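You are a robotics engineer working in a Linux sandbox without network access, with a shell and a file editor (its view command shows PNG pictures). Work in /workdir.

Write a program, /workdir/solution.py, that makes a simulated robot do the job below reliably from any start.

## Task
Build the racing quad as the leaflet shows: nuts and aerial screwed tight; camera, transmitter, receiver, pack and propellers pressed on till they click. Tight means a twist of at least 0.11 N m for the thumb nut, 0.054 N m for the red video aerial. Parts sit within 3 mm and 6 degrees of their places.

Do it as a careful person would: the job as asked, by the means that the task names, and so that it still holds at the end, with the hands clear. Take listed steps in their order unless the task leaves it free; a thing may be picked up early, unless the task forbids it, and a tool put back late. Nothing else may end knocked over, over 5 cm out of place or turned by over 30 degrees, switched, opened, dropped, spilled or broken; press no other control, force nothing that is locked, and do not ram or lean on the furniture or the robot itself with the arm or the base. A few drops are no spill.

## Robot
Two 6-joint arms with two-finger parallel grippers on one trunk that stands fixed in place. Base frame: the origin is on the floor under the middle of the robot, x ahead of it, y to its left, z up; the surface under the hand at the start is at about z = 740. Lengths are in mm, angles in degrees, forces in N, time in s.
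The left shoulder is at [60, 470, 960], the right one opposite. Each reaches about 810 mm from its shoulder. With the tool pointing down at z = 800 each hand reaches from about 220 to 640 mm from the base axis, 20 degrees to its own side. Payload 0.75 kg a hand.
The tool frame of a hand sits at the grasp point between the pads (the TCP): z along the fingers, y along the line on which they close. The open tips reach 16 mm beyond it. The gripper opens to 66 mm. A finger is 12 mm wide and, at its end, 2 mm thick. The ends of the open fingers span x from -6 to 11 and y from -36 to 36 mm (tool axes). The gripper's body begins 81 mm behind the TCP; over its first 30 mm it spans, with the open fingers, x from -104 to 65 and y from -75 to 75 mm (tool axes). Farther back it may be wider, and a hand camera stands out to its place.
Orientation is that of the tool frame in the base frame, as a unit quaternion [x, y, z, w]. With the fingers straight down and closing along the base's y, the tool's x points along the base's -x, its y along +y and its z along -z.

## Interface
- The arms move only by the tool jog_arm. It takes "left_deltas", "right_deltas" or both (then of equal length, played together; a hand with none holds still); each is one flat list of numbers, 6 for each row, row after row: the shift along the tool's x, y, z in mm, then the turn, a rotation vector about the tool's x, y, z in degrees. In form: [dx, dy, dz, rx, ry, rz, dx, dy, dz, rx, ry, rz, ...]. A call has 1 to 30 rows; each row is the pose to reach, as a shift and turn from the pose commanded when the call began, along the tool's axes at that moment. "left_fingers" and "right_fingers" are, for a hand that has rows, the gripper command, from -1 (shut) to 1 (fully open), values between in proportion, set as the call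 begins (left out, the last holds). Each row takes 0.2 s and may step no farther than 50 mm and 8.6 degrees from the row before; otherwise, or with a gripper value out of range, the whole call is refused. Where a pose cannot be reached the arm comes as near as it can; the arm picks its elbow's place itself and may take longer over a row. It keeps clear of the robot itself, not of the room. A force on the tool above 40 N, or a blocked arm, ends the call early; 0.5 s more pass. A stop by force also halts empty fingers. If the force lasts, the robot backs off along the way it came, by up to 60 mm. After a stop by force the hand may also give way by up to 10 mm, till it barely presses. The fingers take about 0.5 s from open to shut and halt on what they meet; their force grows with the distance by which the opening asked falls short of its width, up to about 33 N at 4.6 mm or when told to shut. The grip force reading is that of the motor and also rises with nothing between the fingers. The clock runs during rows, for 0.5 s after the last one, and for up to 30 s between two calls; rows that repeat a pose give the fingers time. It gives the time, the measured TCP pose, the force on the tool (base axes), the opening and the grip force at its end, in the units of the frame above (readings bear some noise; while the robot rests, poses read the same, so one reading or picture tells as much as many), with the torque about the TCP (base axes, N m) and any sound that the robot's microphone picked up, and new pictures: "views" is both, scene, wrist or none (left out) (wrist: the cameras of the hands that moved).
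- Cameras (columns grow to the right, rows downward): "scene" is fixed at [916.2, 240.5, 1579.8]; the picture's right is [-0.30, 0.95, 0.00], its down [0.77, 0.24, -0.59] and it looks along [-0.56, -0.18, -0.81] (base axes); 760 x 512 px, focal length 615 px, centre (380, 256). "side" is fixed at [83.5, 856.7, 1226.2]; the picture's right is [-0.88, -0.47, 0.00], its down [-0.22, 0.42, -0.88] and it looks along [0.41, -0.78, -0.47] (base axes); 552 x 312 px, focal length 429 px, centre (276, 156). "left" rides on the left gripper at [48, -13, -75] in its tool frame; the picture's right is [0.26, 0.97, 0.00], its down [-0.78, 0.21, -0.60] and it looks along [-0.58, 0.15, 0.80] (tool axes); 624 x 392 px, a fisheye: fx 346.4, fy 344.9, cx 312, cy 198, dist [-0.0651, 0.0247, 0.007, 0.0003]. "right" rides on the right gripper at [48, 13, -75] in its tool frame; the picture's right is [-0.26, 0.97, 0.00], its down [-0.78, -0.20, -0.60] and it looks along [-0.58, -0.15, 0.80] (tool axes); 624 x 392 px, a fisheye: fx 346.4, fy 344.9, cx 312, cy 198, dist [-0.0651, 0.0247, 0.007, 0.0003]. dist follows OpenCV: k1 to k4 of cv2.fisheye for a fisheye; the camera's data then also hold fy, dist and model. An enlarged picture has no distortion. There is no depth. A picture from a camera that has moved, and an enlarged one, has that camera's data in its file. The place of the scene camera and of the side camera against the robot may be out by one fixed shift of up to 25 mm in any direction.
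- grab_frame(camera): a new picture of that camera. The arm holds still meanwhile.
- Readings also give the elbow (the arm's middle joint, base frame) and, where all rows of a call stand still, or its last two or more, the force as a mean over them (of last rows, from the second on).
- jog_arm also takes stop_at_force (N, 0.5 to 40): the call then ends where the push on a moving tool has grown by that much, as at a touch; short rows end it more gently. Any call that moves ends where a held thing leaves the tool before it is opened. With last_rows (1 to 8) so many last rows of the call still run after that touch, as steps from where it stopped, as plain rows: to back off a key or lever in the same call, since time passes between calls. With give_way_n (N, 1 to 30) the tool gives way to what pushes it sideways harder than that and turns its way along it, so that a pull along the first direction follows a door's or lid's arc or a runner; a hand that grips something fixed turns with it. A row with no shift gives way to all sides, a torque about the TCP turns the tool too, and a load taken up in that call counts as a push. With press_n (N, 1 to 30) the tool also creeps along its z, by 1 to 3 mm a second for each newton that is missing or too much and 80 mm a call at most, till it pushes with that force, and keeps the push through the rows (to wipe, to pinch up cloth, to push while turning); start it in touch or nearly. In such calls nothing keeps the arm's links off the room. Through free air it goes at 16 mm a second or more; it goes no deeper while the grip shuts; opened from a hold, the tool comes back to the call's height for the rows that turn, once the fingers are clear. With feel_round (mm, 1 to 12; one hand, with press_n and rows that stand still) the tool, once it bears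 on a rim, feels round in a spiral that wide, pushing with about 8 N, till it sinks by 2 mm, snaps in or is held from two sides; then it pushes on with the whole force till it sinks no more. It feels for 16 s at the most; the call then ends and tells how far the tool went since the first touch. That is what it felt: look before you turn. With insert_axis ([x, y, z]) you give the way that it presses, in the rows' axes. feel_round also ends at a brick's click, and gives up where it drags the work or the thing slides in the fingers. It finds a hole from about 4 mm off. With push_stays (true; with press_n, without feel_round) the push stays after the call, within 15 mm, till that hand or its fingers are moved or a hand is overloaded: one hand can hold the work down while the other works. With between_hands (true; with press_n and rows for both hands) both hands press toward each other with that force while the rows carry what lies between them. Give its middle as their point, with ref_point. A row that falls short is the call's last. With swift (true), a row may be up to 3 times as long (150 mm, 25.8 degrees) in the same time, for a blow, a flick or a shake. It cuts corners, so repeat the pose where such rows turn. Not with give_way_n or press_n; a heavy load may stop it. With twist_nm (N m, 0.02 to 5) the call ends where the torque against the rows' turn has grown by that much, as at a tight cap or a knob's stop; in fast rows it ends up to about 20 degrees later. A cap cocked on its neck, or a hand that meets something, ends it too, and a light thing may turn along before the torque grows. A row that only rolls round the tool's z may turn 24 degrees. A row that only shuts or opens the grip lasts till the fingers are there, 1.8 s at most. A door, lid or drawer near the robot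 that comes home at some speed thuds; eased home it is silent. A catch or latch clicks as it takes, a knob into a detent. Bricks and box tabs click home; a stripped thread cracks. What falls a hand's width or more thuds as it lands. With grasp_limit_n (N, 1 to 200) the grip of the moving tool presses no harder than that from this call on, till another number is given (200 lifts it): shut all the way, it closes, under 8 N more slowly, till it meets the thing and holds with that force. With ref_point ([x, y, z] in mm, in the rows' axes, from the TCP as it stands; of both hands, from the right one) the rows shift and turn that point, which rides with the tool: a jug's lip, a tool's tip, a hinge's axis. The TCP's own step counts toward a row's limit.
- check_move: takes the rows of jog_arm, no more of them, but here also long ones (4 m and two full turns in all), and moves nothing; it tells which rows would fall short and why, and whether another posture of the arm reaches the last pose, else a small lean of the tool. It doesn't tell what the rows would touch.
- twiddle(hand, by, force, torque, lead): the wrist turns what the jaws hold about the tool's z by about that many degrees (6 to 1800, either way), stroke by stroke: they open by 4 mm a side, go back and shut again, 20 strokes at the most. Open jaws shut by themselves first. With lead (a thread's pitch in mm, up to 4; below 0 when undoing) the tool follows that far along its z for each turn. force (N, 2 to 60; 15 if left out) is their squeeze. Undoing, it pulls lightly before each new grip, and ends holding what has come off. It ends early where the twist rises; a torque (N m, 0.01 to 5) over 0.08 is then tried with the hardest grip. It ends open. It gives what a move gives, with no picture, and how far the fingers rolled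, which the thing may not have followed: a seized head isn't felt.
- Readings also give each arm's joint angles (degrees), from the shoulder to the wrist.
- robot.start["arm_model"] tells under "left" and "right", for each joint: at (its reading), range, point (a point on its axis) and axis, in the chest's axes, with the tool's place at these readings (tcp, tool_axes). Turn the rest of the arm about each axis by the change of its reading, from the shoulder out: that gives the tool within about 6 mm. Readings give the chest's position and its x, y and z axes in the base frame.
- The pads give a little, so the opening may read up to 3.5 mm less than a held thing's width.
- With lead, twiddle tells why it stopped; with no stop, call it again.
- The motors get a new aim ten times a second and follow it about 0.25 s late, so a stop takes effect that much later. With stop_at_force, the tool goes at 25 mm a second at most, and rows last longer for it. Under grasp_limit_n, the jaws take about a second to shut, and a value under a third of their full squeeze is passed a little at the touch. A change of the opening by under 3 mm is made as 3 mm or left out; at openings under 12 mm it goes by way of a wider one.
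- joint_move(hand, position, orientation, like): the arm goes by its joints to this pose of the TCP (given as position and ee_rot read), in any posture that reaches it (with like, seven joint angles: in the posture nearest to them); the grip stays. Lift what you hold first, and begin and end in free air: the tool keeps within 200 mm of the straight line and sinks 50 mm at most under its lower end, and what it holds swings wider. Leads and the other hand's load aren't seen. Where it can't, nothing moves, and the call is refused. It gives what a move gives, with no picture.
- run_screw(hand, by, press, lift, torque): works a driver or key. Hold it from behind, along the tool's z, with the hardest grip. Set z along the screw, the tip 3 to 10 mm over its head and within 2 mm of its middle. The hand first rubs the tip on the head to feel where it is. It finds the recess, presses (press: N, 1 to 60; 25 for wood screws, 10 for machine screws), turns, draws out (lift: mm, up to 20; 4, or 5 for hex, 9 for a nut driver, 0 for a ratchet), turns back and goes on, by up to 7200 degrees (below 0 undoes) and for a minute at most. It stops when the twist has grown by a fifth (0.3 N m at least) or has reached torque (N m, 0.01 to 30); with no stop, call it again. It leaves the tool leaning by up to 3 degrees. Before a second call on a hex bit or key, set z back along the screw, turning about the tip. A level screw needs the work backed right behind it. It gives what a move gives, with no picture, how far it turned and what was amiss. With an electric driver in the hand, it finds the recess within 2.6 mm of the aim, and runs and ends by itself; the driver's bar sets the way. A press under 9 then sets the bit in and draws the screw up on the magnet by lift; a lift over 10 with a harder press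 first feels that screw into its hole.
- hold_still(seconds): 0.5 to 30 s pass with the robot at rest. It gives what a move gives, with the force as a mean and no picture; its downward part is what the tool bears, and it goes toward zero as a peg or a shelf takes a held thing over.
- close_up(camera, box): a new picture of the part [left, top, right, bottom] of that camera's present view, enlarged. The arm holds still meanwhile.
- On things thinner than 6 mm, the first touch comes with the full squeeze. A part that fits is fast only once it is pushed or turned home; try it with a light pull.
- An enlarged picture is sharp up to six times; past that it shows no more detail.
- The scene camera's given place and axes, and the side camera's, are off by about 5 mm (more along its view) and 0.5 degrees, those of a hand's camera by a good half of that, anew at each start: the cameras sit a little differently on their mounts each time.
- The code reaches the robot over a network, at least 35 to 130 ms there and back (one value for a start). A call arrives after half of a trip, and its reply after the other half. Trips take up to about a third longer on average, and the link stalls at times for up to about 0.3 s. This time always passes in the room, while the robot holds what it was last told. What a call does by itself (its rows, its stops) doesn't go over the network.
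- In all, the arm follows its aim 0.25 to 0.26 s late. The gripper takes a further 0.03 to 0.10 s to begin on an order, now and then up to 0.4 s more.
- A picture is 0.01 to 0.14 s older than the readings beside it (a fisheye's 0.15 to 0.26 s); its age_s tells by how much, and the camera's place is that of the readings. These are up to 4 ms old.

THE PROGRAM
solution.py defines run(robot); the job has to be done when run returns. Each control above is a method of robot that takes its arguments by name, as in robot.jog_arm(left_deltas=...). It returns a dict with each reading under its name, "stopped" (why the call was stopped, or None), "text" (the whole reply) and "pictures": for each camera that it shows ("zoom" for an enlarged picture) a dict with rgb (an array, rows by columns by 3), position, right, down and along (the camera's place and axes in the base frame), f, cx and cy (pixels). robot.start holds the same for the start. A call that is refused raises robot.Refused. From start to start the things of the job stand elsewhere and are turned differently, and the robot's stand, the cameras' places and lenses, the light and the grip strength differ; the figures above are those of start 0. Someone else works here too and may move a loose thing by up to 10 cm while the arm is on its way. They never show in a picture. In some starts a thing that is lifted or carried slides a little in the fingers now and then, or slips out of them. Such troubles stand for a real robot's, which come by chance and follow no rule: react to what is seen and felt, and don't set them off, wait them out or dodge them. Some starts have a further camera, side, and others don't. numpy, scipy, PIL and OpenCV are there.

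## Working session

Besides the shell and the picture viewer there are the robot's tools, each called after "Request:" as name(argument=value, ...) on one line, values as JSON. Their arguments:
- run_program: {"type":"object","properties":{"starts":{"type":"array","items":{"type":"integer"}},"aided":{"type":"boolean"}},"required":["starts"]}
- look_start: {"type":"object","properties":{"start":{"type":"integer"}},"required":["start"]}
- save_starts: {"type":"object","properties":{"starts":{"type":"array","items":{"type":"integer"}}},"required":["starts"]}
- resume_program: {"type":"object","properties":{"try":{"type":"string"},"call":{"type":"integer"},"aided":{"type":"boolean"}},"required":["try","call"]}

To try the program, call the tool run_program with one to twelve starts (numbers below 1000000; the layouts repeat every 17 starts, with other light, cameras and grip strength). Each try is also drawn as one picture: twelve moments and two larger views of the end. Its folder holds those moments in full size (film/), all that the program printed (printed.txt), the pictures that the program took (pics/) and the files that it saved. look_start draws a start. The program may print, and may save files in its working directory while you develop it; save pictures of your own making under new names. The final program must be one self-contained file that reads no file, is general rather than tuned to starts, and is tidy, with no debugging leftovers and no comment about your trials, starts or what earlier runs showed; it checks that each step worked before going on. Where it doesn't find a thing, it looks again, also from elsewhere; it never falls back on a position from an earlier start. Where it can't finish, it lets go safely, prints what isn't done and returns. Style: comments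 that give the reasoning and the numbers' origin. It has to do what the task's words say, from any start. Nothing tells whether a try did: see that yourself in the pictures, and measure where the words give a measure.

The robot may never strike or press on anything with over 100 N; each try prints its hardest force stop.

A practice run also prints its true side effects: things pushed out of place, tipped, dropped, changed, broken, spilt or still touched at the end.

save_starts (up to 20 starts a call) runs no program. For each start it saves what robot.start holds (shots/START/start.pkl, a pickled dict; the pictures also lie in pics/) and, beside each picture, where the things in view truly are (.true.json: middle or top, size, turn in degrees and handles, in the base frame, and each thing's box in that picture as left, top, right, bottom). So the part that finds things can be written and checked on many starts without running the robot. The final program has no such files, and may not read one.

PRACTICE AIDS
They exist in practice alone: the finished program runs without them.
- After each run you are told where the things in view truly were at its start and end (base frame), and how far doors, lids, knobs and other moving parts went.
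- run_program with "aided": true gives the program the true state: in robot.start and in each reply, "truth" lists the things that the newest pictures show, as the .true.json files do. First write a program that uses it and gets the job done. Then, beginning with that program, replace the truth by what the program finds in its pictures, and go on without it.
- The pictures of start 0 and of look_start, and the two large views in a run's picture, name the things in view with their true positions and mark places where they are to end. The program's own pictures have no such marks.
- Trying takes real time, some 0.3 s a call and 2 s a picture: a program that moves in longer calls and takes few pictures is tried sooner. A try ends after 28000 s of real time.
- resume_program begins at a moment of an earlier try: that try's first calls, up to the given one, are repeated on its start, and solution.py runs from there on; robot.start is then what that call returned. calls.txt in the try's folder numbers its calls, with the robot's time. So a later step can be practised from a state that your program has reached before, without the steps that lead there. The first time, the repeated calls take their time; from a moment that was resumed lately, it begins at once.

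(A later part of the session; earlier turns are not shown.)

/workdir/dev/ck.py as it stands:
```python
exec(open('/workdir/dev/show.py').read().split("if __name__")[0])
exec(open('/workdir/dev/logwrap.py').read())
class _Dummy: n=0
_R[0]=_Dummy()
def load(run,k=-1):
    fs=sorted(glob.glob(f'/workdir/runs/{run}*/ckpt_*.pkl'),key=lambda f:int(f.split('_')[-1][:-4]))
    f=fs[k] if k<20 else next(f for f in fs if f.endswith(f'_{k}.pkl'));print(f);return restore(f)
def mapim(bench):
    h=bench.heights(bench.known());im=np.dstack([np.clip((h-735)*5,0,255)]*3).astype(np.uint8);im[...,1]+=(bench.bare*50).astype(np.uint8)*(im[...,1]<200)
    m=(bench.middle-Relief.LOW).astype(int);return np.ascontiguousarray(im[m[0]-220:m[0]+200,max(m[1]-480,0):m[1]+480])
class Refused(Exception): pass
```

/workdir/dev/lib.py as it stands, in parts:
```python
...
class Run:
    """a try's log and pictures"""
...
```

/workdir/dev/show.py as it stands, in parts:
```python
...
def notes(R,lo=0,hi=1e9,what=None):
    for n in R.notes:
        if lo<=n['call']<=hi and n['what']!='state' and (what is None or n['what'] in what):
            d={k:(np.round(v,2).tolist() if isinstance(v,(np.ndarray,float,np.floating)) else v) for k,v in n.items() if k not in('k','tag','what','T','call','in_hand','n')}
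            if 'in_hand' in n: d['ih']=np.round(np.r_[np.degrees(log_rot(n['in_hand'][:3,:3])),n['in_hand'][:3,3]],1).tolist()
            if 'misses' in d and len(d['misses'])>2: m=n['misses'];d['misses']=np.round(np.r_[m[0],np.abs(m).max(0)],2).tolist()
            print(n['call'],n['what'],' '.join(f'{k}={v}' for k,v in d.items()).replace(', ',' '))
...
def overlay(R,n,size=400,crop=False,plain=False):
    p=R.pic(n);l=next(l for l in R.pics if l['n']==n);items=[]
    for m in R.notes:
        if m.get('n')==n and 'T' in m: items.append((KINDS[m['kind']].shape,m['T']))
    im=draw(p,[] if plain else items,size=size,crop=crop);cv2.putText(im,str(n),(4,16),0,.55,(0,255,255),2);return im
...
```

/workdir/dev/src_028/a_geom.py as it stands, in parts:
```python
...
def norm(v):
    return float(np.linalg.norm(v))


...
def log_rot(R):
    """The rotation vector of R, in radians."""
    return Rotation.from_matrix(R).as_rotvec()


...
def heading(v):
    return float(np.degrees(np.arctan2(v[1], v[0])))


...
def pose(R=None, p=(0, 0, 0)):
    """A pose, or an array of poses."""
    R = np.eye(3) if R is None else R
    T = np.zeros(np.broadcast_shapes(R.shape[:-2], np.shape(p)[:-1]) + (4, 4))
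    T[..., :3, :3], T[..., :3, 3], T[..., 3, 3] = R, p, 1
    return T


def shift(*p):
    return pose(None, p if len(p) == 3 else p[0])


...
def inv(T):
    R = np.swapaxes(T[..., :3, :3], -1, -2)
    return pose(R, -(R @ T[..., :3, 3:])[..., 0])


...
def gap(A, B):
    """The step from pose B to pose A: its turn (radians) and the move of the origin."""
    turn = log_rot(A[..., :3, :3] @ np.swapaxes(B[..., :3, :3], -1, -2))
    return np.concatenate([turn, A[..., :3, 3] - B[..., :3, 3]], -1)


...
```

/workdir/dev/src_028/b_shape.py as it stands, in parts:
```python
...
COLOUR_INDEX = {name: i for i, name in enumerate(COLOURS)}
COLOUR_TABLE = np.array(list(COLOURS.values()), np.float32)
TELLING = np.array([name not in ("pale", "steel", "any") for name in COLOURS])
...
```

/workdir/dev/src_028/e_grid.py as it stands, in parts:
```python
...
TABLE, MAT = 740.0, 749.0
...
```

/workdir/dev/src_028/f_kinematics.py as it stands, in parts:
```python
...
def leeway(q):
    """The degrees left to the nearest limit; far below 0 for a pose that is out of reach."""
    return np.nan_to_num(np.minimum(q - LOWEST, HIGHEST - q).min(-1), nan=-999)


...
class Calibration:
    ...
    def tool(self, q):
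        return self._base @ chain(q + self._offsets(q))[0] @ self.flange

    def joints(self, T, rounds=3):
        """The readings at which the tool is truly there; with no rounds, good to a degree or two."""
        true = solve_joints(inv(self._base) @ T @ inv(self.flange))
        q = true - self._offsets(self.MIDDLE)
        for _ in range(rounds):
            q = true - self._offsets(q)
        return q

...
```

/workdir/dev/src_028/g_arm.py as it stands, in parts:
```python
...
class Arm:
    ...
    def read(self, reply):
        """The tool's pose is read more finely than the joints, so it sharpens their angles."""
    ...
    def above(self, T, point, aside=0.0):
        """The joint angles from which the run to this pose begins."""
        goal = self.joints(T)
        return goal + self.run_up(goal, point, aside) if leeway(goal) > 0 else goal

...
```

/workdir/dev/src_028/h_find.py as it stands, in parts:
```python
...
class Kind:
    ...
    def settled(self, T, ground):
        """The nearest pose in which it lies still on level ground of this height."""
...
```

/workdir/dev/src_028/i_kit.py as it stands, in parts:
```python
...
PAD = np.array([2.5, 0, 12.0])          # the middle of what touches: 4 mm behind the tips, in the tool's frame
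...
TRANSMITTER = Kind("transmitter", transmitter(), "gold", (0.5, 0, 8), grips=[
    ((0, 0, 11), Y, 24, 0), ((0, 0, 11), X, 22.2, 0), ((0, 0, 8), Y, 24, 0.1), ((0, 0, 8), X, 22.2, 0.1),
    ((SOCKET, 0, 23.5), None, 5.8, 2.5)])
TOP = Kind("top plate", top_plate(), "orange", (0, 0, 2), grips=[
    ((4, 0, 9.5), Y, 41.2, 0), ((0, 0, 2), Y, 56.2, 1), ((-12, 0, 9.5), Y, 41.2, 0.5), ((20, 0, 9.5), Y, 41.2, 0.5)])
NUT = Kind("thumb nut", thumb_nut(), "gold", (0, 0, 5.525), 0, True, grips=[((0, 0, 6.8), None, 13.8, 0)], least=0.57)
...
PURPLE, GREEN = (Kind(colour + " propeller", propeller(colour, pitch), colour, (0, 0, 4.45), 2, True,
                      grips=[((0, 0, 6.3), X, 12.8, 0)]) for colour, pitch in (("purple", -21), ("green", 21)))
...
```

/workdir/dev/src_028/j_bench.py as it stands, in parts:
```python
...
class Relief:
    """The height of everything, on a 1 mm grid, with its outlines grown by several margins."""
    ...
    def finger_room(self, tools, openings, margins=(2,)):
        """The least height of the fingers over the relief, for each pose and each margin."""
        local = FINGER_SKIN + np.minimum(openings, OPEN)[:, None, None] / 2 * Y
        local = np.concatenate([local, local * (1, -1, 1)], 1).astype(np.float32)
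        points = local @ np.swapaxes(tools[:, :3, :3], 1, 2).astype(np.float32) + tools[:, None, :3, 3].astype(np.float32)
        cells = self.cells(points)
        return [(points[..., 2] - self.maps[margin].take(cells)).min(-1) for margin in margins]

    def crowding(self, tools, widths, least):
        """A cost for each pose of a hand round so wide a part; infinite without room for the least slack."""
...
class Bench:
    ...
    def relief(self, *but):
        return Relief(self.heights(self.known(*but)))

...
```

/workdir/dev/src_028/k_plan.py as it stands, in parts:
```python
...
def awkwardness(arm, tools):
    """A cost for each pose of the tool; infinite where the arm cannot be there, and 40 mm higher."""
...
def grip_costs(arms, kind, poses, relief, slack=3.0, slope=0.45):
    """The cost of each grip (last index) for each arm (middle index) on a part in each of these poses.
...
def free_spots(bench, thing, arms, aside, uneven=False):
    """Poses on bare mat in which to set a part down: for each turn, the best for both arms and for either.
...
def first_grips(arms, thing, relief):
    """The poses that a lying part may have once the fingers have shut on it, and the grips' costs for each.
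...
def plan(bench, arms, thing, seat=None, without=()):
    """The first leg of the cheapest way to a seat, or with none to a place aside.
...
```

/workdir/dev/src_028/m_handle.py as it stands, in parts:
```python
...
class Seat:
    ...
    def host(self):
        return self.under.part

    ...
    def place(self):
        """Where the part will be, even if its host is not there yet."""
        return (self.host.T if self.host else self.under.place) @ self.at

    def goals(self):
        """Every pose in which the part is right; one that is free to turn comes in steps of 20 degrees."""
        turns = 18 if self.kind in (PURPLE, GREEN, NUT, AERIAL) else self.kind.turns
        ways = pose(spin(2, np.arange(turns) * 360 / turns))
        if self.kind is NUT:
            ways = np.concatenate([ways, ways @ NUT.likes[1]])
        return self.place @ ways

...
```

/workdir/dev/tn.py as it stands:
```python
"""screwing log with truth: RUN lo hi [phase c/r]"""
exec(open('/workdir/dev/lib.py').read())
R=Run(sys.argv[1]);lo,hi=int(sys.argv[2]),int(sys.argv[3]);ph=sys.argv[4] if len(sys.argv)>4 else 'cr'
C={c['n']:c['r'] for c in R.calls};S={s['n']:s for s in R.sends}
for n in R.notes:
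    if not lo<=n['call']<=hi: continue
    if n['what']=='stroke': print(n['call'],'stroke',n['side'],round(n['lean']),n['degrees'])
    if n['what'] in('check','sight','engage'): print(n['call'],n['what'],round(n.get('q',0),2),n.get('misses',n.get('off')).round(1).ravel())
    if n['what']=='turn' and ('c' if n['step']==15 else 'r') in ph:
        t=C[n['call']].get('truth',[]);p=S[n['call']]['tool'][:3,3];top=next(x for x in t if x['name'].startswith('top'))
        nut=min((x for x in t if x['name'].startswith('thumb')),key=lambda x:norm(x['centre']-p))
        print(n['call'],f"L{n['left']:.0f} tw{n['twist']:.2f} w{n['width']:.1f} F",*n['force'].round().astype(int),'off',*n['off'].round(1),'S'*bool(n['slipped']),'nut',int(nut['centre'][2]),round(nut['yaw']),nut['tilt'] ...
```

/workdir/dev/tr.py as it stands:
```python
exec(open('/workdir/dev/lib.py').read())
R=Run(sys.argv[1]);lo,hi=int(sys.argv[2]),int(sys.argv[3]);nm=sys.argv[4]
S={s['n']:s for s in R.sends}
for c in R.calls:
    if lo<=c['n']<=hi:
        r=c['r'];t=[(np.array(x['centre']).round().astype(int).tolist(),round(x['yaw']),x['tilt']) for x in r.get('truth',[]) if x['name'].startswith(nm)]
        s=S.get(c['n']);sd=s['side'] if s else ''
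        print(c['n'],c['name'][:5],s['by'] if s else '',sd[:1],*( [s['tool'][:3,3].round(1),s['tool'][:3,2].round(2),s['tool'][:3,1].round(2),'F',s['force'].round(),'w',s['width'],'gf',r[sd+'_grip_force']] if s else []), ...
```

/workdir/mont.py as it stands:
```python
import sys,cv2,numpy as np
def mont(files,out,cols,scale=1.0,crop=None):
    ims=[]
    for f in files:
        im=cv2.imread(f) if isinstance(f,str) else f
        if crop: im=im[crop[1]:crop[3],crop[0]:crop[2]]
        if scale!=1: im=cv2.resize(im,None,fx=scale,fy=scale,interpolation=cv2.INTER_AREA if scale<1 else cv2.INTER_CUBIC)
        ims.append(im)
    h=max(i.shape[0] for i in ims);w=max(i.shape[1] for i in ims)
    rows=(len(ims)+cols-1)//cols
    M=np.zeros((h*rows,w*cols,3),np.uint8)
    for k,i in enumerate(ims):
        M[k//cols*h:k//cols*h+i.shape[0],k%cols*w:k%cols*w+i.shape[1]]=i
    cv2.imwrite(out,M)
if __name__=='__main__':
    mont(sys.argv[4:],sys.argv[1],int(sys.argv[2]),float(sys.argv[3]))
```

View /workdir/pics/m.png

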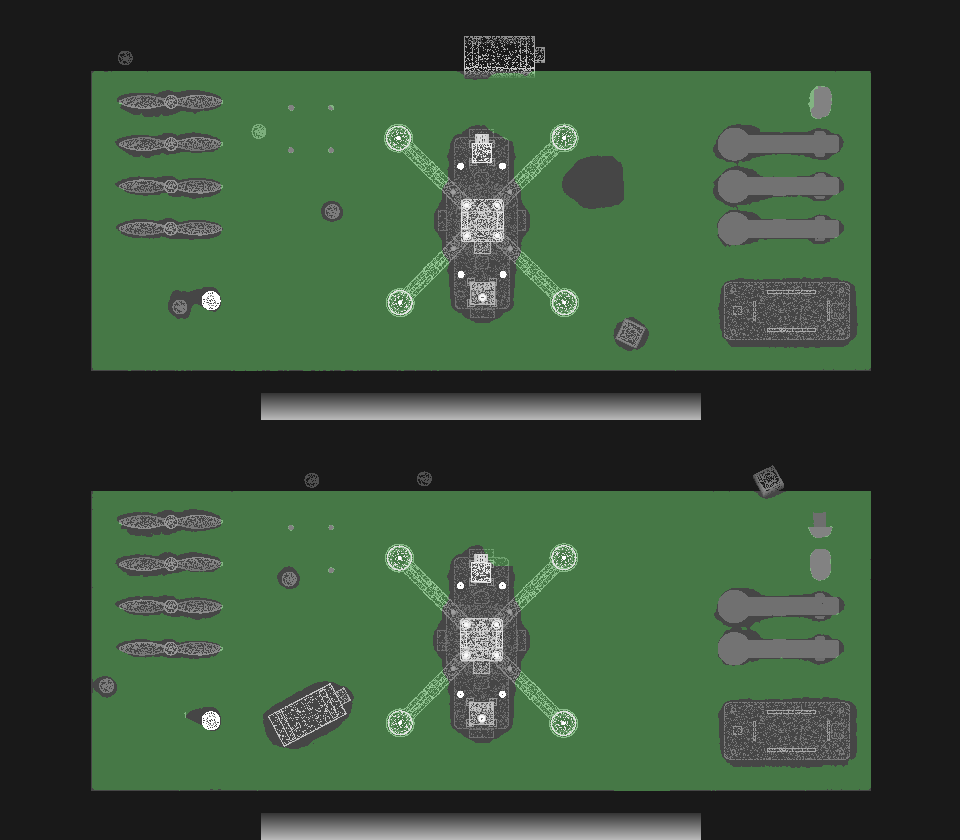

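```bash
cd /workdir; cat > /tmp/d37.py <<'E'
exec(open('/workdir/dev/ck.py').read())
b,seats=load('028_start37',983);R=Run('028_start37');seat=seats[12]
thing=next(t for t in b.bench.things if t.kind is NUT and not t.seat)
W=[n for n in R.notes if n['what']=='weigh' and 983<n['call']<1214]
for k in range(3):
    leg=plan(b.bench,b.arms,thing,seat);arm=leg.arm;g=NUT.grips.tools[leg.grip];T=leg.goal@g
    print('plan',leg.cost,arm.side,T[:3,2],leeway(arm.joints(T)),arm.joints(T).round(),'room',b.bench.relief(thing).finger_room(T[None],np.array([13.8]))[0][0].round(1))
    ih=W[k]['in_hand'];tool=leg.goal[None]@inv(ih);hov=shift(0,0,12)@tool[0]
    print('  ',W[k]['call'],gap(ih,inv(g)).round(2),'room',b.bench.relief(thing).finger_room(tool,np.array([13.8]))[0][0].round(1),'lee',leeway(arm.joints(tool[0])).round(1),leeway(arm.above(hov,PAD)))
    thing.failed.append(g)
import collections
for s in (34,35,37,38,40,41,42,43,45,48,49):
    R=Run(f'028_start{s}');S={x['n']:x for x in R.sends};out=[];kind=None
    for n in R.notes:
        if n['what']=='leg': kind=n['kind']
        if n['what']=='grip':
            c=n['call'];d=n['width']-n['expected'];dF=S[c]['force']-S[c-1]['force'] if c-1 in S else np.zeros(3);nx=S.get(c+1)
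            if d>0.2 or norm(dF)>4.5 or nx['force'][2]<-5: out.append(f"{c}:{kind[:5]} d{d:.1f} dF{norm(dF):.0f} up{nx['force'][2]:.0f}")
    print(s,out)
E
python3 /tmp/d37.py 2>&1 | tail -22 | cut -c1-330
```

```text
/workdir/runs/028_start37/ckpt_983.pkl
plan 1.600801278983464 right [ 0.32  0.12 -0.94] 12.854738152596546 [  46.   57.   48.   -9.   55. -150.] room 1.4
   999 [ 0.47  0.01 -1.31  0.35  0.01  0.29] room 1.6 lee -999.0 -999.0
plan 1.600804756383217 right [ 0.32  0.12 -0.94] 12.854738152596546 [  46.   57.   48.   -9.   55. -150.] room 1.4
   1026 [-0.12  0.01  0.33  0.01  0.04 -0.15] room 1.3 lee -0.9 -0.9679308071740138
plan 1.6008056806578814 right [ 0.32  0.12 -0.94] 12.854738152596504 [  46.   57.   48.   -9.   55. -150.] room 1.4
   1056 [ 0.35  0.01 -0.98  0.05  0.07  1.13] room 2.5 lee -999.0 -999.0
34 ['241:motor d-1.4 dF5 up-2', '418:trans d1.1 dF1 up-2', '1160:pack d-0.7 dF7 up-3', '1212:pack d-0.7 dF5 up-3']
35 ['107:fligh d-1.2 dF5 up-2', '193:motor d2.3 dF2 up-2', '285:motor d-1.4 dF5 up-2', '323:top p d-1.2 dF5 up-2', '459:trans d1.2 dF6 up-2', '627:top p d-1.2 dF5 up-2', '1515:aeria d-1.3 dF5 up-2']
37 ['77:fligh d-1.0 dF5 up-2', '181:motor d-1.3 dF8 up-2', '476:trans d1.1 dF5 up-2', '547:top p d-1.4 dF5 up-2', '594:thumb d-1.8 dF6 up-2', '1024:thumb d-1.8 dF5 up-2', '1329:aeria d-1.5 dF7 up-2']
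38 ['57:top p d-1.3 dF5 up-2', '110:motor d-1.1 dF6 up-2', '249:speed d-0.8 dF5 up-2', '347:trans d-1.5 dF5 up-2', '493:top p d-1.3 dF5 up-3', '941:thumb d-1.1 dF5 up-2', '1166:pack d-0.7 dF7 up-2']
40 ['307:speed d-0.6 dF7 up-2', '1292:purpl d-0.8 dF6 up-2']
41 ['232:motor d-1.2 dF6 up-2', '268:motor d-1.5 dF6 up-2', '497:camer d-1.3 dF5 up-2', '625:top p d-1.5 dF5 up-2', '777:thumb d-1.3 dF5 up-2', '1268:pack d3.7 dF6 up-3']
42 ['325:trans d0.9 dF5 up-2', '349:trans d1.1 dF2 up-2', '402:top p d-1.4 dF6 up-2', '434:thumb d-1.6 dF6 up-2', '1015:thumb d-1.3 dF7 up-2', '1096:thumb d-1.6 dF5 up-2']
43 ['133:motor d-1.3 dF7 up-2', '416:trans d-1.2 dF5 up-1', '456:trans d0.9 dF8 up-2', '486:camer d-1.2 dF6 up-2', '523:camer d-1.1 dF5 up-2', '612:thumb d-1.6 dF5 up-2']
45 ['422:trans d1.0 dF2 up-2', '796:thumb d-1.2 dF7 up-2', '1150:recei d-0.8 dF6 up-2']
48 ['417:trans d-1.2 dF6 up-2', '1048:recei d-0.7 dF5 up-2']
49 ['129:motor d-1.2 dF7 up-2', '292:fligh d0.9 dF3 up-2', '656:thumb d1.6 dF7 up-20', '1207:thumb d0.3 dF4 up-4', '1848:pack d-0.6 dF8 up-2', '1922:recei d-0.8 dF6 up-2']
```

```bash
cd /workdir && cat > /tmp/d43.py <<'E'
exec(open('/workdir/dev/ck.py').read())
b,seats=load('028_start43',554);seat=seats[8];thing=next(t for t in b.bench.things if t.kind is TOP);bench=b.bench
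print('as is',plan(bench,b.arms,thing,seat))
m=(bench.middle-Relief.LOW).astype(int);bench.bare[m[0]-80:m[0]+10,m[1]+70:m[1]+160]=True
l=plan(bench,b.arms,thing,seat);print('blob cleared',l and (l.cost,l.goal[:3,3],l.direct))
b,seats=load('028_start43',1057);bench=b.bench;seat=seats[19]
thing=next(t for t in bench.things if t.kind is PURPLE and not t.seat);print(thing.T)
relief=bench.relief(thing)
starts,f=first_grips(b.arms,thing,relief);last=grip_costs(b.arms,PURPLE,seat.goals(),relief,0.5)
spots=free_spots(bench,thing,b.arms,False);take=grip_costs(b.arms,PURPLE,spots,relief)
print('first',f.min((0,2)),'last',last.min((0,2)),len(spots),seat.place[:3,3])
R=Run('028_start43');ns=[p['n'] for p in R.pics if 968<p['n']<995];print(ns)
mont([overlay(R,n,300,plain=True) for n in ns[:1]+ns[-3:]],'/tmp/a.png',4,1)
a=cv2.imread('/tmp/a.png');c=mapim(bench);cv2.imwrite('pics/m.png',np.vstack([a[:,-c.shape[1]:],c]))
E
python3 /tmp/d43.py; python3 dev/t_wall.py 022 | tail -14 | cut -c1-120; python3 dev/tr.py 028_start43 969 975 zzz | cut -c1-170
```

```text
/workdir/runs/028_start43/ckpt_554.pkl
as is None
blob cleared None
/workdir/runs/028_start43/ckpt_1057.pkl
[[  0.     0.99  -0.17 552.18]
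 [ -0.     0.17   0.99  94.53]
 [  1.     0.     0.   755.4 ]
 [  0.     0.     0.     1.  ]]
first [inf inf] last [1.92  inf] 270 [622.02  22.92 780.09]
[970, 977, 979, 981, 983, 985, 987, 990, 992, 994]
t9 pics 116 {'follow': (150, 637), 'swing': (41, 165), 'settle': (49, 139), 'fingers': (59, 94), 'press': (43, 73), 'cre
t1 flight controller act 7.4 wall/robot 1.6; 13 pack act 6.8 wall/robot 2.4; 15 thumb nut act 3.0 wall/robot 2.1; 16 pac
motor arm          per start: calls 46 wall 4 min robot 116 pics 14 wall/robot 2.1 act 11.0
purple propeller   per start: calls 5 wall 0 min robot 10 pics 1 wall/robot 1.9 act 10.4
green propeller    per start: calls 3 wall 0 min robot 5 pics 1 wall/robot 2.2 act 9.0
speed controller   per start: calls 50 wall 4 min robot 103 pics 17 wall/robot 2.2 act 9.9
flight controller  per start: calls 8 wall 1 min robot 19 pics 3 wall/robot 1.9 act 8.9
transmitter        per start: calls 41 wall 4 min robot 111 pics 11 wall/robot 2.0 act 10.5
top plate          per start: calls 66 wall 5 min robot 138 pics 18 wall/robot 2.2 act 9.8
aerial             per start: calls 56 wall 6 min robot 138 pics 6 wall/robot 2.8 act 10.8
receiver           per start: calls 22 wall 2 min robot 52 pics 9 wall/robot 2.0 act 9.2
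pack               per start: calls 17 wall 2 min robot 35 pics 4 wall/robot 2.8 act 8.9
thumb nut          per start: calls 147 wall 16 min robot 361 pics 15 wall/robot 2.7 act 8.9
camera             per start: calls 14 wall 1 min robot 30 pics 2 wall/robot 1.7 act 6.8
969 jog_a follow l [413.5 -70.8 800. ] [-0.   -0.42 -0.91] [-1.   -0.    0.01] F [ 1. -1. -2.] w 11.8 gf 33.6 []  
970 close   []  
971 jog_a   []  
972 jog_a   []  
973 jog_a follow l [530.8 121.5 824.4] [ 0.46  0.09 -0.88] [ 0.16 -0.99 -0.02] F [-0. -0.  1.] w 0.0 gf 25.8 [] stopped in row 17 (left hand): the held  thud
974 jog_a fingers l [531.2 121.8 824.6] [ 0.46  0.09 -0.88] [ 0.17 -0.99 -0.02] F [-0. -0.  0.] w 65.9 gf 0.1 []  
975 jog_a follow l [530.1 122.7 849.7] [ 0.46  0.1  -0.88] [ 0.16 -0.99 -0.02] F [ 0. -0. -2.] w 65.9 gf 0.1 []  
```

View /workdir/pics/m.png

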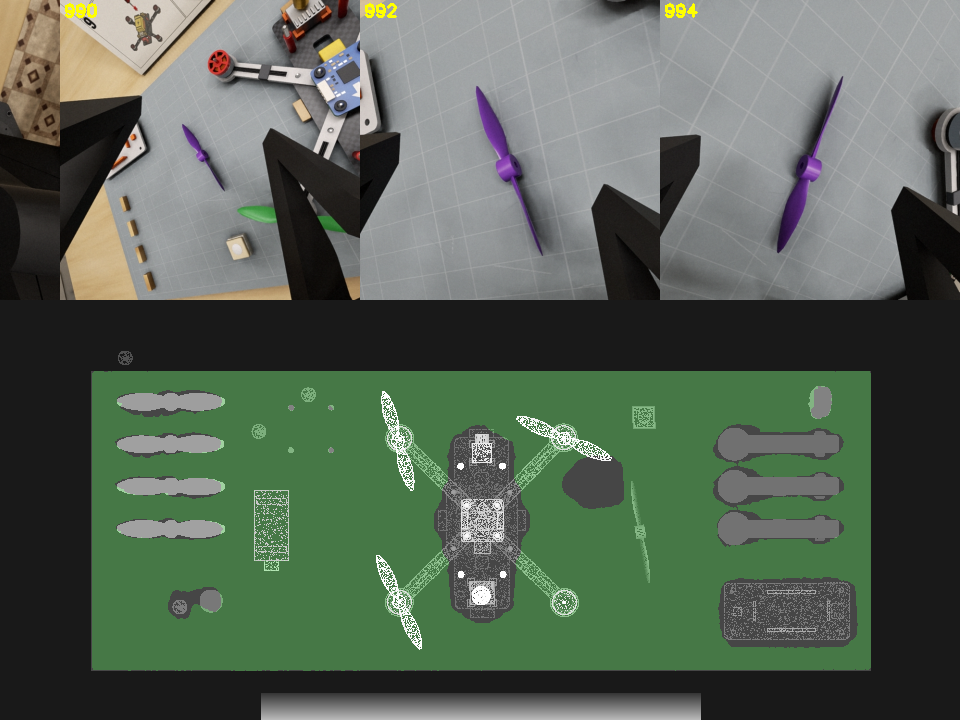

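```bash
cd /workdir && cat > /tmp/d37.py <<'E'
exec(open('/workdir/dev/ck.py').read())
b,seats=load('028_start37',983);R=Run('028_start37');seat=seats[12]
thing=next(t for t in b.bench.things if t.kind is NUT and not t.seat)
notes(R,983,992);arm=b.arms[1]
W=[n for n in R.notes if n['what']=='weigh' and 983<n['call']<1214];relief=b.bench.relief(thing)
for w in W[:4]:
    ih=w['in_hand'];tools=seat.goals()@inv(ih);c=awkwardness(arm,tools)+relief.crowding(tools,np.full(len(tools),13.8),.5)
    k=np.argsort(c)[:2]
    for j in k: print(w['call'],c[j].round(2),tools[j][:3,2],'lee',leeway(arm.joints(tools[j])).round(1),leeway(arm.above(shift(0,0,12)@tools[j],PAD)).round(1),arm.joints(tools[j]).round(),'room',relief.finger_room(tools[j][None],np.array([13.8]))[0][0].round(1))
S={s['n']:s for s in R.sends};print(S[997]['tool'],inv(W[0]['in_hand']),W[0]['T'])
print(seat.host.T, b.bench.base.T, [ (t.kind.name[:5],t.T[:3,3].round()) for t in b.bench.things if t.kind in (NUT,TRANSMITTER)])
E
python3 /tmp/d37.py 2>&1 | tail -42 | cut -c1-250; sed -n '/^def leeway/,/^def [a-k]/p' src/f_kinematics.py | head -20;  sed -n '/    def joints/,/^    def [a-i]/p' src/f_kinematics.py
```

```text
/workdir/runs/028_start37/ckpt_983.pkl
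987 sight q=0.74 off=[0.0 -0.0 -0.04 0.48 0.79 -0.18]
991 leg kind=thumb nut seat=True side=right cost=2.55 direct=True
999 0.55 [ 0.31  0.11 -0.94] lee 12.3 15.7 [  46.   58.   46.   -9.   57. -150.] room 1.6
999 0.91 [ 0.16  0.29 -0.94] lee 13.3 15.5 [ 41.  57.  49.   8.  55. 158.] room 1.6
1026 0.74 [ 0.31  0.12 -0.94] lee 12.2 15.6 [  46.   58.   46.   -9.   57. -150.] room 1.3
1026 1.1 [ 0.16  0.29 -0.94] lee 13.3 15.5 [ 41.  57.  49.   8.  55. 158.] room 1.3
1056 0.29 [ 0.3   0.12 -0.95] lee 12.3 15.7 [  46.   58.   46.   -9.   57. -151.] room 2.5
1056 0.66 [ 0.16  0.29 -0.94] lee 13.2 15.9 [ 41.  57.  48.   9.  55. 157.] room 2.5
1059 0.29 [ 0.3   0.12 -0.95] lee 12.3 15.7 [  45.   58.   46.   -8.   57. -151.] room 2.4
1059 0.66 [ 0.16  0.29 -0.94] lee 13.1 16.0 [ 41.  57.  48.   9.  56. 157.] room 2.4
[[  -0.22   -0.97   -0.08  515.02]
 [  -0.91    0.23   -0.33 -234.21]
 [   0.34    0.     -0.94  766.18]
 [   0.      0.      0.      1.  ]] [[-0.16 -0.98 -0.06  1.17]
 [-0.93  0.17 -0.32  6.54]
 [ 0.33  0.   -0.94 17.47]
 [ 0.    0.    0.    1.  ]] [[   1.      0.06    0.01  512.69]
 [  -0.06    1.      0.02 -240.69]
 [  -0.01   -0.02    1.    782.46]
 [   0.      0.      0.      1.  ]]
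[[  1.     0.     0.   500.41]
 [ -0.     1.    -0.   -60.72]
 [ -0.     0.     1.   787.15]
 [  0.     0.     0.     1.  ]] [[  1.     0.    -0.   500.1 ]
 [ -0.     1.     0.   -60.39]
 [  0.    -0.     1.   758.21]
 [  0.     0.     0.     1.  ]] [('trans', array([573., -60., 758.])), ('thumb', array([ 513., -241.,  749.])), ('thumb', array([446., -40., 790.])), ('thumb', array([446., -82., 790.])), ('thumb', array([555., -82., 790.]))]
def leeway(q):
    """The degrees left to the nearest limit; far below 0 for a pose that is out of reach."""
    return np.nan_to_num(np.minimum(q - LOWEST, HIGHEST - q).min(-1), nan=-999)


def weights_on(q):
    """Roughly the torque (N m) that the arm's own weight puts on each joint."""
    T, axes, points = chain(q)
    elbow, wrist = points[..., 2, :], points[..., 3, :]
    masses = ((1, 0.8, 0.6 * elbow), (2, 0.5, (elbow + wrist) / 2), (5, 0.9, wrist + 100 * T[..., :3, 2]))
    return sum(kg * 0.00981 * (np.cross(at[..., None, :] - points, -Z) * axes).sum(-1) * (np.arange(6) <= last)
               for last, kg, at in masses)


class Calibration:
    """What lies between an arm's readings and the truth, learnt from its camera's fixes.

    Each joint is off by a constant, by its load and a little by its own angle;
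    the shoulder stands and leans a little amiss, and so does the camera.
    """
    def joints(self, T, rounds=3):
        """The readings at which the tool is truly there; with no rounds, good to a degree or two."""
        true = solve_joints(inv(self._base) @ T @ inv(self.flange))
        q = true - self._offsets(self.MIDDLE)
        for _ in range(rounds):
            q = true - self._offsets(q)
        return q

    def _slopes(self, q):
        """The camera's poses at these readings, and how each unknown moves them."""
        tool = self.tool(q)
        camera = tool @ self.mount
        eye = camera[:, :3, 3]
        J = jacobian(q + self._offsets(q), eye - self._base[:3, 3])
        blocks = [(J[:, :, None, :] * self._terms(q)[:, None]).reshape(len(q), 6, 24)]
        for frame in (pose(None, np.tile(self._base[:3, 3], (len(q), 1))), tool):
            axes = np.swapaxes(frame[:, :3, :3], 1, 2)
            turn = np.radians(np.concatenate([axes, np.cross(axes, (eye - frame[:, :3, 3])[:, None])], 2))
            blocks += [np.swapaxes(b, 1, 2) for b in (turn, np.concatenate([0 * axes, axes], 2))]
        return camera, np.concatenate(blocks, 2)

    def doubt(self, q):
```

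```bash
cd /workdir && cat > /tmp/d43.py <<'E'
exec(open('/workdir/dev/ck.py').read())
for run,k in (('028_start43',554),('028_start49',452)):
  b,seats=load(run,k);seat=seats[8];thing=next(t for t in b.bench.things if t.kind is TOP);bench=b.bench
  m=(bench.middle-Relief.LOW).astype(int);bench.bare[m[0]-80:m[0]+10,m[1]+70:m[1]+160]=True
  relief=bench.relief(thing)
  starts,f=first_grips(b.arms,thing,relief);last=grip_costs(b.arms,TOP,seat.goals(),relief,0.5)
  spots=free_spots(bench,thing,b.arms,False);take=grip_costs(b.arms,TOP,spots,relief)
  both=np.isfinite(take).any(2).all(1);print(bench.middle,[a.shoulder.round() for a in b.arms],[a.calibration.shoulder.round() for a in b.arms],len(spots),'both',both.sum())
  for s,t in zip(spots[both],take[both]): print(s[:3,3].round(),round(heading(s[:3,0])),round(s[2,2]),t.min(1),(t[0]+f.min(0)[0]).min().round(1),(t[1]+last.min(0)[1]).min().round(1))
  far=np.array([np.linalg.norm(spots[:,:3,3]-a.shoulder,axis=1) for a in b.arms]).max(0);o=far.argsort()[:6];print([(spots[j,:2,3].round().tolist(),round(heading(spots[j,:3,0])),take[j].min(1).round(1).tolist()) for j in o])
E
python3 /tmp/d43.py | cut -c1-400; python3 dev/show.py 028_start49 452 532 leg
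```

```text
/workdir/runs/028_start43/ckpt_554.pkl
[540.11 -60.03] [array([ 60., 470., 960.]), array([  60., -470.,  960.])] [array([ 60., 470., 960.]), array([  60., -470.,  960.])] 75 both 0
[([498.0, 78.0], -40, [0.3, inf]), ([486.0, 90.0], -40, [0.1, inf]), ([486.0, 90.0], 140, [0.1, inf]), ([510.0, 78.0], -60, [0.1, inf]), ([510.0, 78.0], -60, [0.1, inf]), ([510.0, 78.0], 140, [0.3, inf])]
/workdir/runs/028_start49/ckpt_452.pkl
[540.14 -60.08] [array([ 60., 470., 960.]), array([  60., -470.,  960.])] [array([ 60., 470., 960.]), array([  60., -470.,  960.])] 80 both 6
[462. 114. 749.] 60 1 [0.07 3.6 ] 0.7 6.3
[462. 114. 749.] 60 1 [0.07 3.6 ] 0.7 6.3
[474.  90. 749.] -160 1 [0.07 4.24] 0.9 inf
[462. 114. 749.] -120 1 [0.07 3.28] 0.7 inf
[462. 114. 749.] -120 1 [0.07 3.28] 0.7 inf
[438. 114. 749.] -100 1 [0.07 1.76] 0.8 inf
[([438.0, 114.0], -100, [0.1, 1.8]), ([474.0, 90.0], -160, [0.1, 4.2]), ([450.0, 114.0], 80, [0.1, inf]), ([462.0, 114.0], -120, [0.1, 3.3]), ([462.0, 114.0], -120, [0.1, 3.3]), ([462.0, 114.0], 60, [0.1, 3.6])]
457 leg kind=top plate seat=True side=left cost=10.32 direct=False
476 leg kind=top plate seat=True side=right cost=6.49 direct=False
494 leg kind=top plate seat=True side=right cost=0.78 direct=True
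```

```bash
cd /workdir && cat > /tmp/d37.py <<'E'
exec(open('/workdir/dev/ck.py').read())
b,seats=load('028_start37',1214);R=Run('028_start37');seat=seats[12]
thing=next(t for t in b.bench.things if t.kind is NUT and not t.seat);arm=b.arms[1]
W=[n for n in R.notes if n['what']=='weigh' and 983<n['call']<1214];relief=b.bench.relief(thing)
print(seat.host.T[:3],heading(seat.host.T[:3,0]))
for w in W[:1]+W[2:12:3]:
    ih=w['in_hand'];tools=seat.goals()@inv(ih);a=awkwardness(arm,tools);c=relief.crowding(tools,np.full(len(tools),13.8),.5);room=relief.finger_room(tools,np.full(len(tools),13.8))[0]
    print(w['call'],[(round(heading(tools[j][:3,2])),a[j].round(1),c[j].round(1),room[j].round(1)) for j in np.nonzero(np.isfinite(a))[0]])
thing.T=thing.T if thing.T is not None else NUT.settled(W[0]['T'],MAT);thing.failed=[]
leg=plan(b.bench,b.arms,thing,seat);T=leg.goal@NUT.grips.tools[leg.grip];print(leg.cost,heading(T[:3,2]),T[:3,2],T[:3,1],leeway(arm.joints(T)),arm.joints(T))
E
python3 /tmp/d37.py 2>&1 | tail -12 | sed 's/np.float64//g;s/np.float32//g'| cut -c1-300; python3 dev/tr.py 028_start37 1055 1064 zzz | cut -c1-130;  python3 dev/show.py 028_start37 1054 1066 | cut -c1-150
```

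```text
/workdir/runs/028_start37/ckpt_1214.pkl
[[  1.     0.04  -0.   500.69]
 [ -0.04   1.    -0.   -60.02]
 [  0.     0.     1.   787.2 ]] -2.35868290520194
999 [(-2, (2.1), (0.6), (-4.4)), (18, (0.3), (inf), (-5.0)), (57, (0.3), (0.6), (-4.0)), (77, (0.6), (0.7), (1.6))]
1056 [(-1, (2.0), (0.4), (-3.5)), (19, (0.3), (inf), (-4.1)), (58, (0.3), (0.4), (-3.1)), (78, (0.7), (0.4), (2.5))]
1079 [(-1, (1.6), (0.5), (-3.0)), (19, (0.3), (0.5), (-3.6)), (58, (0.3), (0.5), (1.9)), (78, (0.5), (0.5), (1.9))]
1120 [(-1, (2.0), (0.9), (-5.3)), (19, (0.3), (0.9), (-4.8)), (58, (0.3), (0.9), (0.6)), (78, (0.7), (0.9), (-3.7))]
1146 [(-2, (1.9), (0.4), (-4.4)), (18, (0.3), (inf), (-3.9)), (58, (0.3), (0.4), (-3.9)), (77, (0.6), (0.4), (-2.8))]
2.538860602190711 77.25563782049639 [ 0.08  0.34 -0.94] [ 0.98 -0.21  0.  ] 10.55005351618906 [ 38.38  59.45  43.31  15.01  60.11 135.8 ]
1055 jog_a follow r [ 511.5 -247.1  800.2] [-0.06  0.33 -0.94] [ 0.99  0.16 -0.01] F [-0. -0. -2.] w 12.0 gf 33.4 []  
1056 close   []  
1057 jog_a follow r [ 511.8 -247.4  820.7] [-0.05  0.34 -0.94] [ 0.99  0.15 -0.  ] F [ 0. -0. -2.] w 12.0 gf 32.3 []  
1058 jog_a follow r [ 387.4 -180.5  790.4] [-0.09  0.33 -0.94] [ 0.98  0.19 -0.03] F [ 2.  1. -1.] w 12.0 gf 33.0 []  
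1059 close   []  
1060 jog_a settle r [ 387.2 -179.1  768.2] [-0.06  0.32 -0.94] [ 0.98  0.18 -0.  ] F [1. 0. 1.] w 12.0 gf 33.3 []  
1061 jog_a fingers r [ 386.5 -179.8  767.7] [-0.06  0.32 -0.94] [ 0.98  0.18 -0.  ] F [1. 0. 1.] w 24.1 gf 0.1 []  
1062 jog_a follow r [ 386.3 -180.7  805.9] [-0.06  0.31 -0.95] [ 0.98  0.19 -0.  ] F [-0.  0. -2.] w 24.1 gf 0.1 []  
1063 jog_a follow r [556.8 -85.2 858.6] [ 0.22  0.66 -0.72] [ 0.84 -0.51 -0.2 ] F [-3. -2.  1.] w 65.9 gf 0.1 []  
1064 close   []  
1054 grip width=12.0 expected=13.8 high=0.57
1056 weigh q=0.68 kind=thumb nut ih=[105.2 126.3 17.7 0.2 0.1 19.5]
1059 weigh q=0.67 kind=thumb nut ih=[105.3 126.2 17.5 0.2 0.1 19.5]
1066 sight q=0.79 off=[0.0 -0.01 -0.0 0.0 0.12 -0.43]
```

```bash
cd /workdir && python3 - <<'E'
exec(open('/workdir/dev/lib.py').read())
for s in (34,35,37,38,41,42,45,48):
    R=Run(f'028_start{s}');out=[];k=0;on=False
    for n in R.notes:
        if n['tag'] not in('thumb nut','aerial'): continue
        w=n['what']
        if w=='turn': k+=1;continue
        if w in('leg','stroke','check','noplan','state','error') :
            if k: out.append(f'x{k}');k=0
            out.append({'leg':lambda:f"{n['call']}:leg{n['side'][0]}{int(n['direct'])}",'stroke':lambda:f"{n['call']}:{n['side'][0]}{n['lean']:.0f}/{n['degrees']}",'check':lambda:f"chk{n['q']:.1f}",'state':lambda:f"{n['call']}|"}.get(w,lambda:w)())
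        if w=='engage': out.append('e')
    print(s,' '.join(out).replace('e e','ee').replace('e e','ee'))
E
python3 dev/tn.py 028_start42 740 800 | cut -c1-120 | head -24; sed -n '/^class Volume/,/^def best_fit/p' src/h_find.py | head -90
```

```text
34 505:legl1 e 520:l0/315 x7 573:l0/90 x11 603| 612:legr0 628:legl1 e 660:l0/315 x7 712:l0/90 x13 744| 753:legr0 768:legl1 e 801:l20/125 x16 889:l15/80 x24 942| 950:legr0 970:legl1 e 995:l5/125 x16 1085:l5/80 x11 1115| 1242:legr0 1260:legl1 e 1278:l35/135 x10 1340:l20/90 x9 1392|
35 680:legr1 e 705:r0/315 x7 758:r0/90 x13 792| 800:legr1 e 818:r0/315 x7 873:r0/90 x13 907| 915:legr1 e 938:r25/125 x16 1029:r15/80 x18 1070| 1078:legr1 1098:legr1 1120:legr1 1142:legr1 1163:legr1 1185:legr1 1205:legr1 1225:legr1 e 1250:r25/80 x23 1381:r25/80 x14 1414| 1510:legr1 e 1536:r40/110 x13 1622:r30/90 x8 1679|
37 590:legr1 e 611:r0/315 x7 663:r0/90 x12 696| 704:legr1 e 719:r0/315 x7 776:r0/90 x10 805| 813:legr1 e 840:r20/125 x16 938:r10/80 x20 983| 991:legr1 1020:legr1 1047:legr1 1070:legr1 1090:legr1 1111:legr1 1134:legr1 1157:legr1 1181:legr1 1201:legr1 1214| 1325:legr1 e 1348:r40/120 x12 1427:r25/90 x11 1485|
38 524:legr1 e 539:r0/315 x7 591:r0/90 x12 622| 630:legl1 e 657:l0/315 x7 709:l0/90 x13 747| 756:legr1 ee 789:r25/125 x16 875:r15/80 x24 928| 936:legr1 e 953:l20/125 x16 1053:l15/80 x12 chk0.8 1096:l15/80 x4 1117| 1200:legr1 e 1216:r35/105 x13 1294:r30/90 x8 1348|
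41 663:legr1 e 684:r0/315 x7 735:r0/90 x11 765| 773:legr1 800:legr1 e 821:r0/315 x7 872:r0/90 x11 906| 914:legr1 e 929:r0/315 x7 987:r0/90 x10 1021| 1029:legr1 e 1088:r15/125 x16 1183:r10/80 x18 1226| 1296:legr1 e 1315:r30/145 x10 1376:r15/90 x7 1429|
42 430:legl1 e 447:l0/315 x7 500:l0/90 x11 531| 540:legr1 eeeee 601:l0/315 x7 653:l0/90 x18 698| 707:legr1 e 723:l25/80 x23 854:l25/80 x36 chk0.9 937:l25/80 x5 959| 968:legr0 985:legl1 1010:legl1 1031:legl1 1051:legl1 1072:legl1 1092:legl1 1112:legl1 e 1140:l20/125 x16 1232:l15/80 x14 1265| 1378:legr1 e 1396:l40/115 x12 1465:l30/90 x7 1517|
45 562:legr1 e 583:r0/315 x7 637:r0/90 x11 667| 677:legl1 e 696:l0/315 x7 753:l0/90 x10 782| 791:legr1 e 820:r20/125 x16 912:r10/80 x20 957| 965:legr1 ee 988:l25/125 x16 1082:l15/80 x25 1138| 1217:legr1 e 1239:r35/110 x13 1313:r30/90 x7 1366|
48 605:legr1 e 623:r0/315 x7 674:r0/90 x11 704| 712:legr1 e 734:r0/315 x7 785:r0/90 x14 818| 826:legr1 e 843:r0/315 x7 895:r0/90 x12 926| 934:legr1 e 950:r0/315 x7 1002:r0/90 x11 1033| 1151:legr1 e 1176:r0/315 x5 1212:r0/90 x7 1264|
741 L1880 tw-0.02 w12.4 F -2 2 4 off 0.2 0.5 -3.4  nut 799 -157 0 top 481 49 793 -91 0
746 L1790 tw0.02 w12.5 F -3 2 7 off 0.1 0.5 -3.4  nut 799 113 0 top 481 49 793 -92 0
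751 L1700 tw-0.03 w12.5 F -3 1 5 off -0.1 0.6 -4.5  nut 799 23 0 top 480 50 793 -91 0
758 L1610 tw-0.02 w12.5 F -2 2 5 off -0.5 0.1 -2.8  nut 799 -67 0 top 480 50 793 -92 0
765 L1520 tw0.01 w12.5 F -4 2 6 off -0.0 0.0 -4.5  nut 798 -156 0 top 480 50 793 -92 0
772 L1430 tw0.01 w12.5 F -4 3 6 off -0.3 0.2 -2.2  nut 798 113 0 top 480 50 793 -92 0
777 L1340 tw0.01 w12.5 F -2 2 6 off -0.4 -0.1 -0.8  nut 798 23 0 top 480 50 793 -92 0
782 L1250 tw0.01 w12.5 F -3 3 6 off -0.3 0.1 -4.0  nut 798 -66 0 top 480 50 793 -92 0
789 L1160 tw-0.03 w12.5 F -3 2 5 off -0.6 0.2 -2.2  nut 798 -157 0 top 480 50 793 -92 0
794 L1070 tw-0.00 w12.5 F -3 2 7 off -0.3 0.1 -3.5  nut 798 114 0 top 480 50 793 -92 0
class Volume:
    """For a box over the table: how far the pictures agree on each colour and on level edges."""

    STEP = np.array([2.0, 2.0, 3.0])

    def __init__(self, pictures, low, high, on_mat, others, top):
        self.low = np.r_[low, TABLE + 3]
        self.size = ((np.r_[high, top] - self.low) / self.STEP).astype(int) + 1
        nx, ny, nz = self.size
        maps = [self._maps(picture, on_mat, others) for picture in pictures]
        Picture.forget()
        self.cells = np.zeros((nz, ny, nx, len(HUES) + WAYS + 2), np.uint8)
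        for k in range(nz):
            total = np.zeros(self.cells.shape[1:], np.float32)
            for picture, layers in zip(pictures, maps):
                self._add(total, picture, layers, self.low + (0, 0, k * self.STEP[2]))
            self.cells[k] = 255 * total / (total[..., -1:] + 12)
        self.strides = np.array(self.cells.strides[2::-1])

    @staticmethod
    def _oddness(rgb, mat, wood, blur):
        """How much each pixel differs from the ground around it, be that mat or wood."""
        tone, odd = np.log(rgb + 0.03), np.ones(mat.shape, np.float32)
        for ground in (g for g in (mat, wood) if g.sum() > 50):
            around = np.median(tone[ground][::7], axis=0)
            for tolerance in (0.3, 0.12, 0):
                off = tone - around
                miss = np.abs(off.mean(2)) + 3 * off.std(2)
                plain = (ground & (miss < tolerance)).astype(np.float32)
                around = around + cv2.blur(off * plain[..., None], (blur, blur)) \
                    / (cv2.blur(plain, (blur, blur)) + 0.02)[..., None]
            odd[ground] = np.clip(miss / 0.15 - 0.6, 0, 1)[ground]
        return odd

    def _maps(self, picture, on_mat, others):
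        """At half size: the colours, the edges, the bare mat, and last what each pixel counts."""
        pixels = np.dstack(np.meshgrid(*(np.arange(0, n, 2, np.float32) for n in picture.size)))
        rays, hsv = picture.rays(pixels), picture.colour_at(pixels)
        reach = (picture.camera[2, 3] - MAT) / np.maximum(-rays[..., 2], 0.05)
        scale = picture.f / np.percentile(reach, 25)
        seen = (picture.open_view(others)[::2, ::2] > 0) & (rays[..., 2] < -0.05)
        floor = picture.on_level(pixels, MAT)
        mat = on_mat(floor)
        near = (floor[..., :2] > self.low[:2] - 10).all(-1) & (likeness(hsv, COLOUR_INDEX["wood"]) > 0.1)
        odd = self._oddness(picture.balanced[::2, ::2], seen & mat, seen & ~mat & near, int(40 * scale))
        maps = [likeness(hsv, COLOUR_INDEX[name]) * (odd if name in ("cream", "white", "wood") else 1) for name in HUES[:-1]]
        maps.append(odd)
        spread = np.ones((int(1.2 * scale) | 1,) * 2, np.uint8)
        for k in range(WAYS):
            way = rot(Z, k * 180 / WAYS)[:, 0] @ picture.camera[:3, :3]
            along = unit(way[:2] - way[2] * (pixels - picture.middle) / picture.f)
            strength = picture.edge_strength(pixels, along[..., ::-1] * (-1, 1), 1.0 if scale < 3 else 2.0) ** 2
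            maps.append(cv2.dilate((strength / (strength + 0.12 ** 2)).astype(np.float32), spread))
        maps += [mat * (1 - odd), np.ones_like(odd)]
        worth = seen * np.minimum(picture.f / reach / 1.6, 1) ** 2 * unit(rays)[..., 2] ** 2
        maps = (np.dstack(maps) * (255 * worth)[..., None]).astype(np.uint8)
        return [np.ascontiguousarray(maps[..., k:k + 4]) for k in range(0, maps.shape[2], 4)]

    def _add(self, total, picture, layers, origin):
        """Add a picture to one level, as far as 330 mm from under its camera."""
        eye = picture.camera[:3, 3]
        (x0, y0), (x1, y1) = (np.clip((eye[:2] + d - origin[:2]) // self.STEP[:2], 0, self.size[:2]).astype(int)
                              for d in (-330, 330))
        if x0 == x1 or y0 == y1:
            return
        lens = np.array([[picture.f, 0, picture.middle[0]], [0, picture.f, picture.middle[1]], [0, 0, 2]])
        H = lens @ picture.camera[:3, :3].T @ np.c_[self.STEP * X, self.STEP * Y, origin + self.STEP * (x0, y0, 0) - eye]
        for k, layer in enumerate(layers):
            total[y0:y1, x0:x1, 4 * k:4 * k + 4] += cv2.warpPerspective(
                layer, H, (x1 - x0, y1 - y0), flags=cv2.INTER_LINEAR | cv2.WARP_INVERSE_MAP)

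    def level(self, z, channel):
        """The x, y of a level's cells, and what one channel holds there (0 to 1)."""
        places = self.low[:2] + self.STEP[:2] * np.dstack(np.meshgrid(*(np.arange(n) for n in self.size[:2])))
        return places, self.cells[self._level(z), :, :, channel] / 255

    def _level(self, z):
        return int(np.clip(round((z - self.low[2]) / self.STEP[2]), 0, self.size[2] - 1))

    def _index(self, template, T):
        """Where the template's points lie in the cells, for each of these poses."""
        cells = np.rint((apply(T, template["points"]) - self.low) / self.STEP).astype(int)
        cells[..., 2] = np.clip(cells[..., 2], 0, self.size[2] - 1)
        ways = template["ways"] @ np.swapaxes(T[..., :3, :3], -1, -2)
        ways = np.rint(np.arctan2(ways[..., 1], ways[..., 0]) * WAYS / np.pi).astype(int) % WAYS
        return cells @ self.strides + np.where(template["hues"] < 0, len(HUES) + ways, template["hues"])

    def _score(self, template, index):
        return np.exp(np.log(self.cells.take(index, mode="clip") @ template["means"] + 0.02) @ template["shares"])
```

```bash
cd /workdir; python3 - <<'E'
exec(open('/workdir/dev/lib.py').read())
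import collections
T=collections.Counter();N=collections.Counter()
for s in (34,38,40,45):
    R=Run(f'028_start{s}');S={x['n']:x for x in R.sends};last=0;nxt=None
    for c in reversed(R.calls):
        nxt=S.get(c['n'],nxt);c['s']=nxt
    turn={n['call'] for n in R.notes if n['what']=='turn'}
    for c in R.calls:
        t=c['r'].get('time_s')
        if c['name']!='jog_arm': continue
        d=np.reshape(next(v for k,v in c['kw'].items() if k.endswith('deltas')),(-1,6));by=c['s']['by'];dt=t-last;last=t
        P=pose(Rotation.from_rotvec(np.radians(np.r_[np.zeros((1,3)),d[:,3:]])).as_matrix(),np.r_[np.zeros((1,3)),d[:,:3]]);st=inv(P[:-1])@P[1:]
        tr=np.linalg.norm(st[:,:3,3],axis=1);ro=np.degrees(np.linalg.norm(log_rot(st[:,:3,:3]),axis=1))
        if by=='follow':
            by='back' if (c['s']['n']-2 in turn or c['s']['n']-3 in turn) and ro.sum()>30 else 'travel' if tr.sum()>70 or ro.sum()>15 else 'short'
            if by=='travel':
                by+='_held' if c['r'][c['s']['side']+'_grip_force']>5 else ''
                T[by+'.rot']+=.2*((ro>5)&(tr<28)).sum();T[by+'.tr']+=.2*(tr>=28).sum();T[by+'.slow']+=.2*((ro<=5)&(tr<28)).sum()
        T[by]+=.2*len(d);N[by]+=1;T[by+'.extra']+=dt-.2*len(d)
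for k in sorted(T): print(k,round(T[k]/4),N[k]//4 or '',end='; ')
E
```

```text
back 335 72; back.extra 44 ; creep 52 37; creep.extra 30 ; fingers 136 227; fingers.extra 226 ; measure_fingers 1 2; measure_fingers.extra 1 ; press 52 49; press.extra 32 ; settle 509 231; settle.extra 157 ; short 253 177; short.extra 114 ; swing 407 137; swing.extra 83 ; travel 811 233; travel.extra 303 ; travel.rot 274 ; travel.slow 451 ; travel.tr 86 ; travel_held 221 50; travel_held.extra 40 ; travel_held.rot 24 ; travel_held.slow 195 ; travel_held.tr 2 ; 
```

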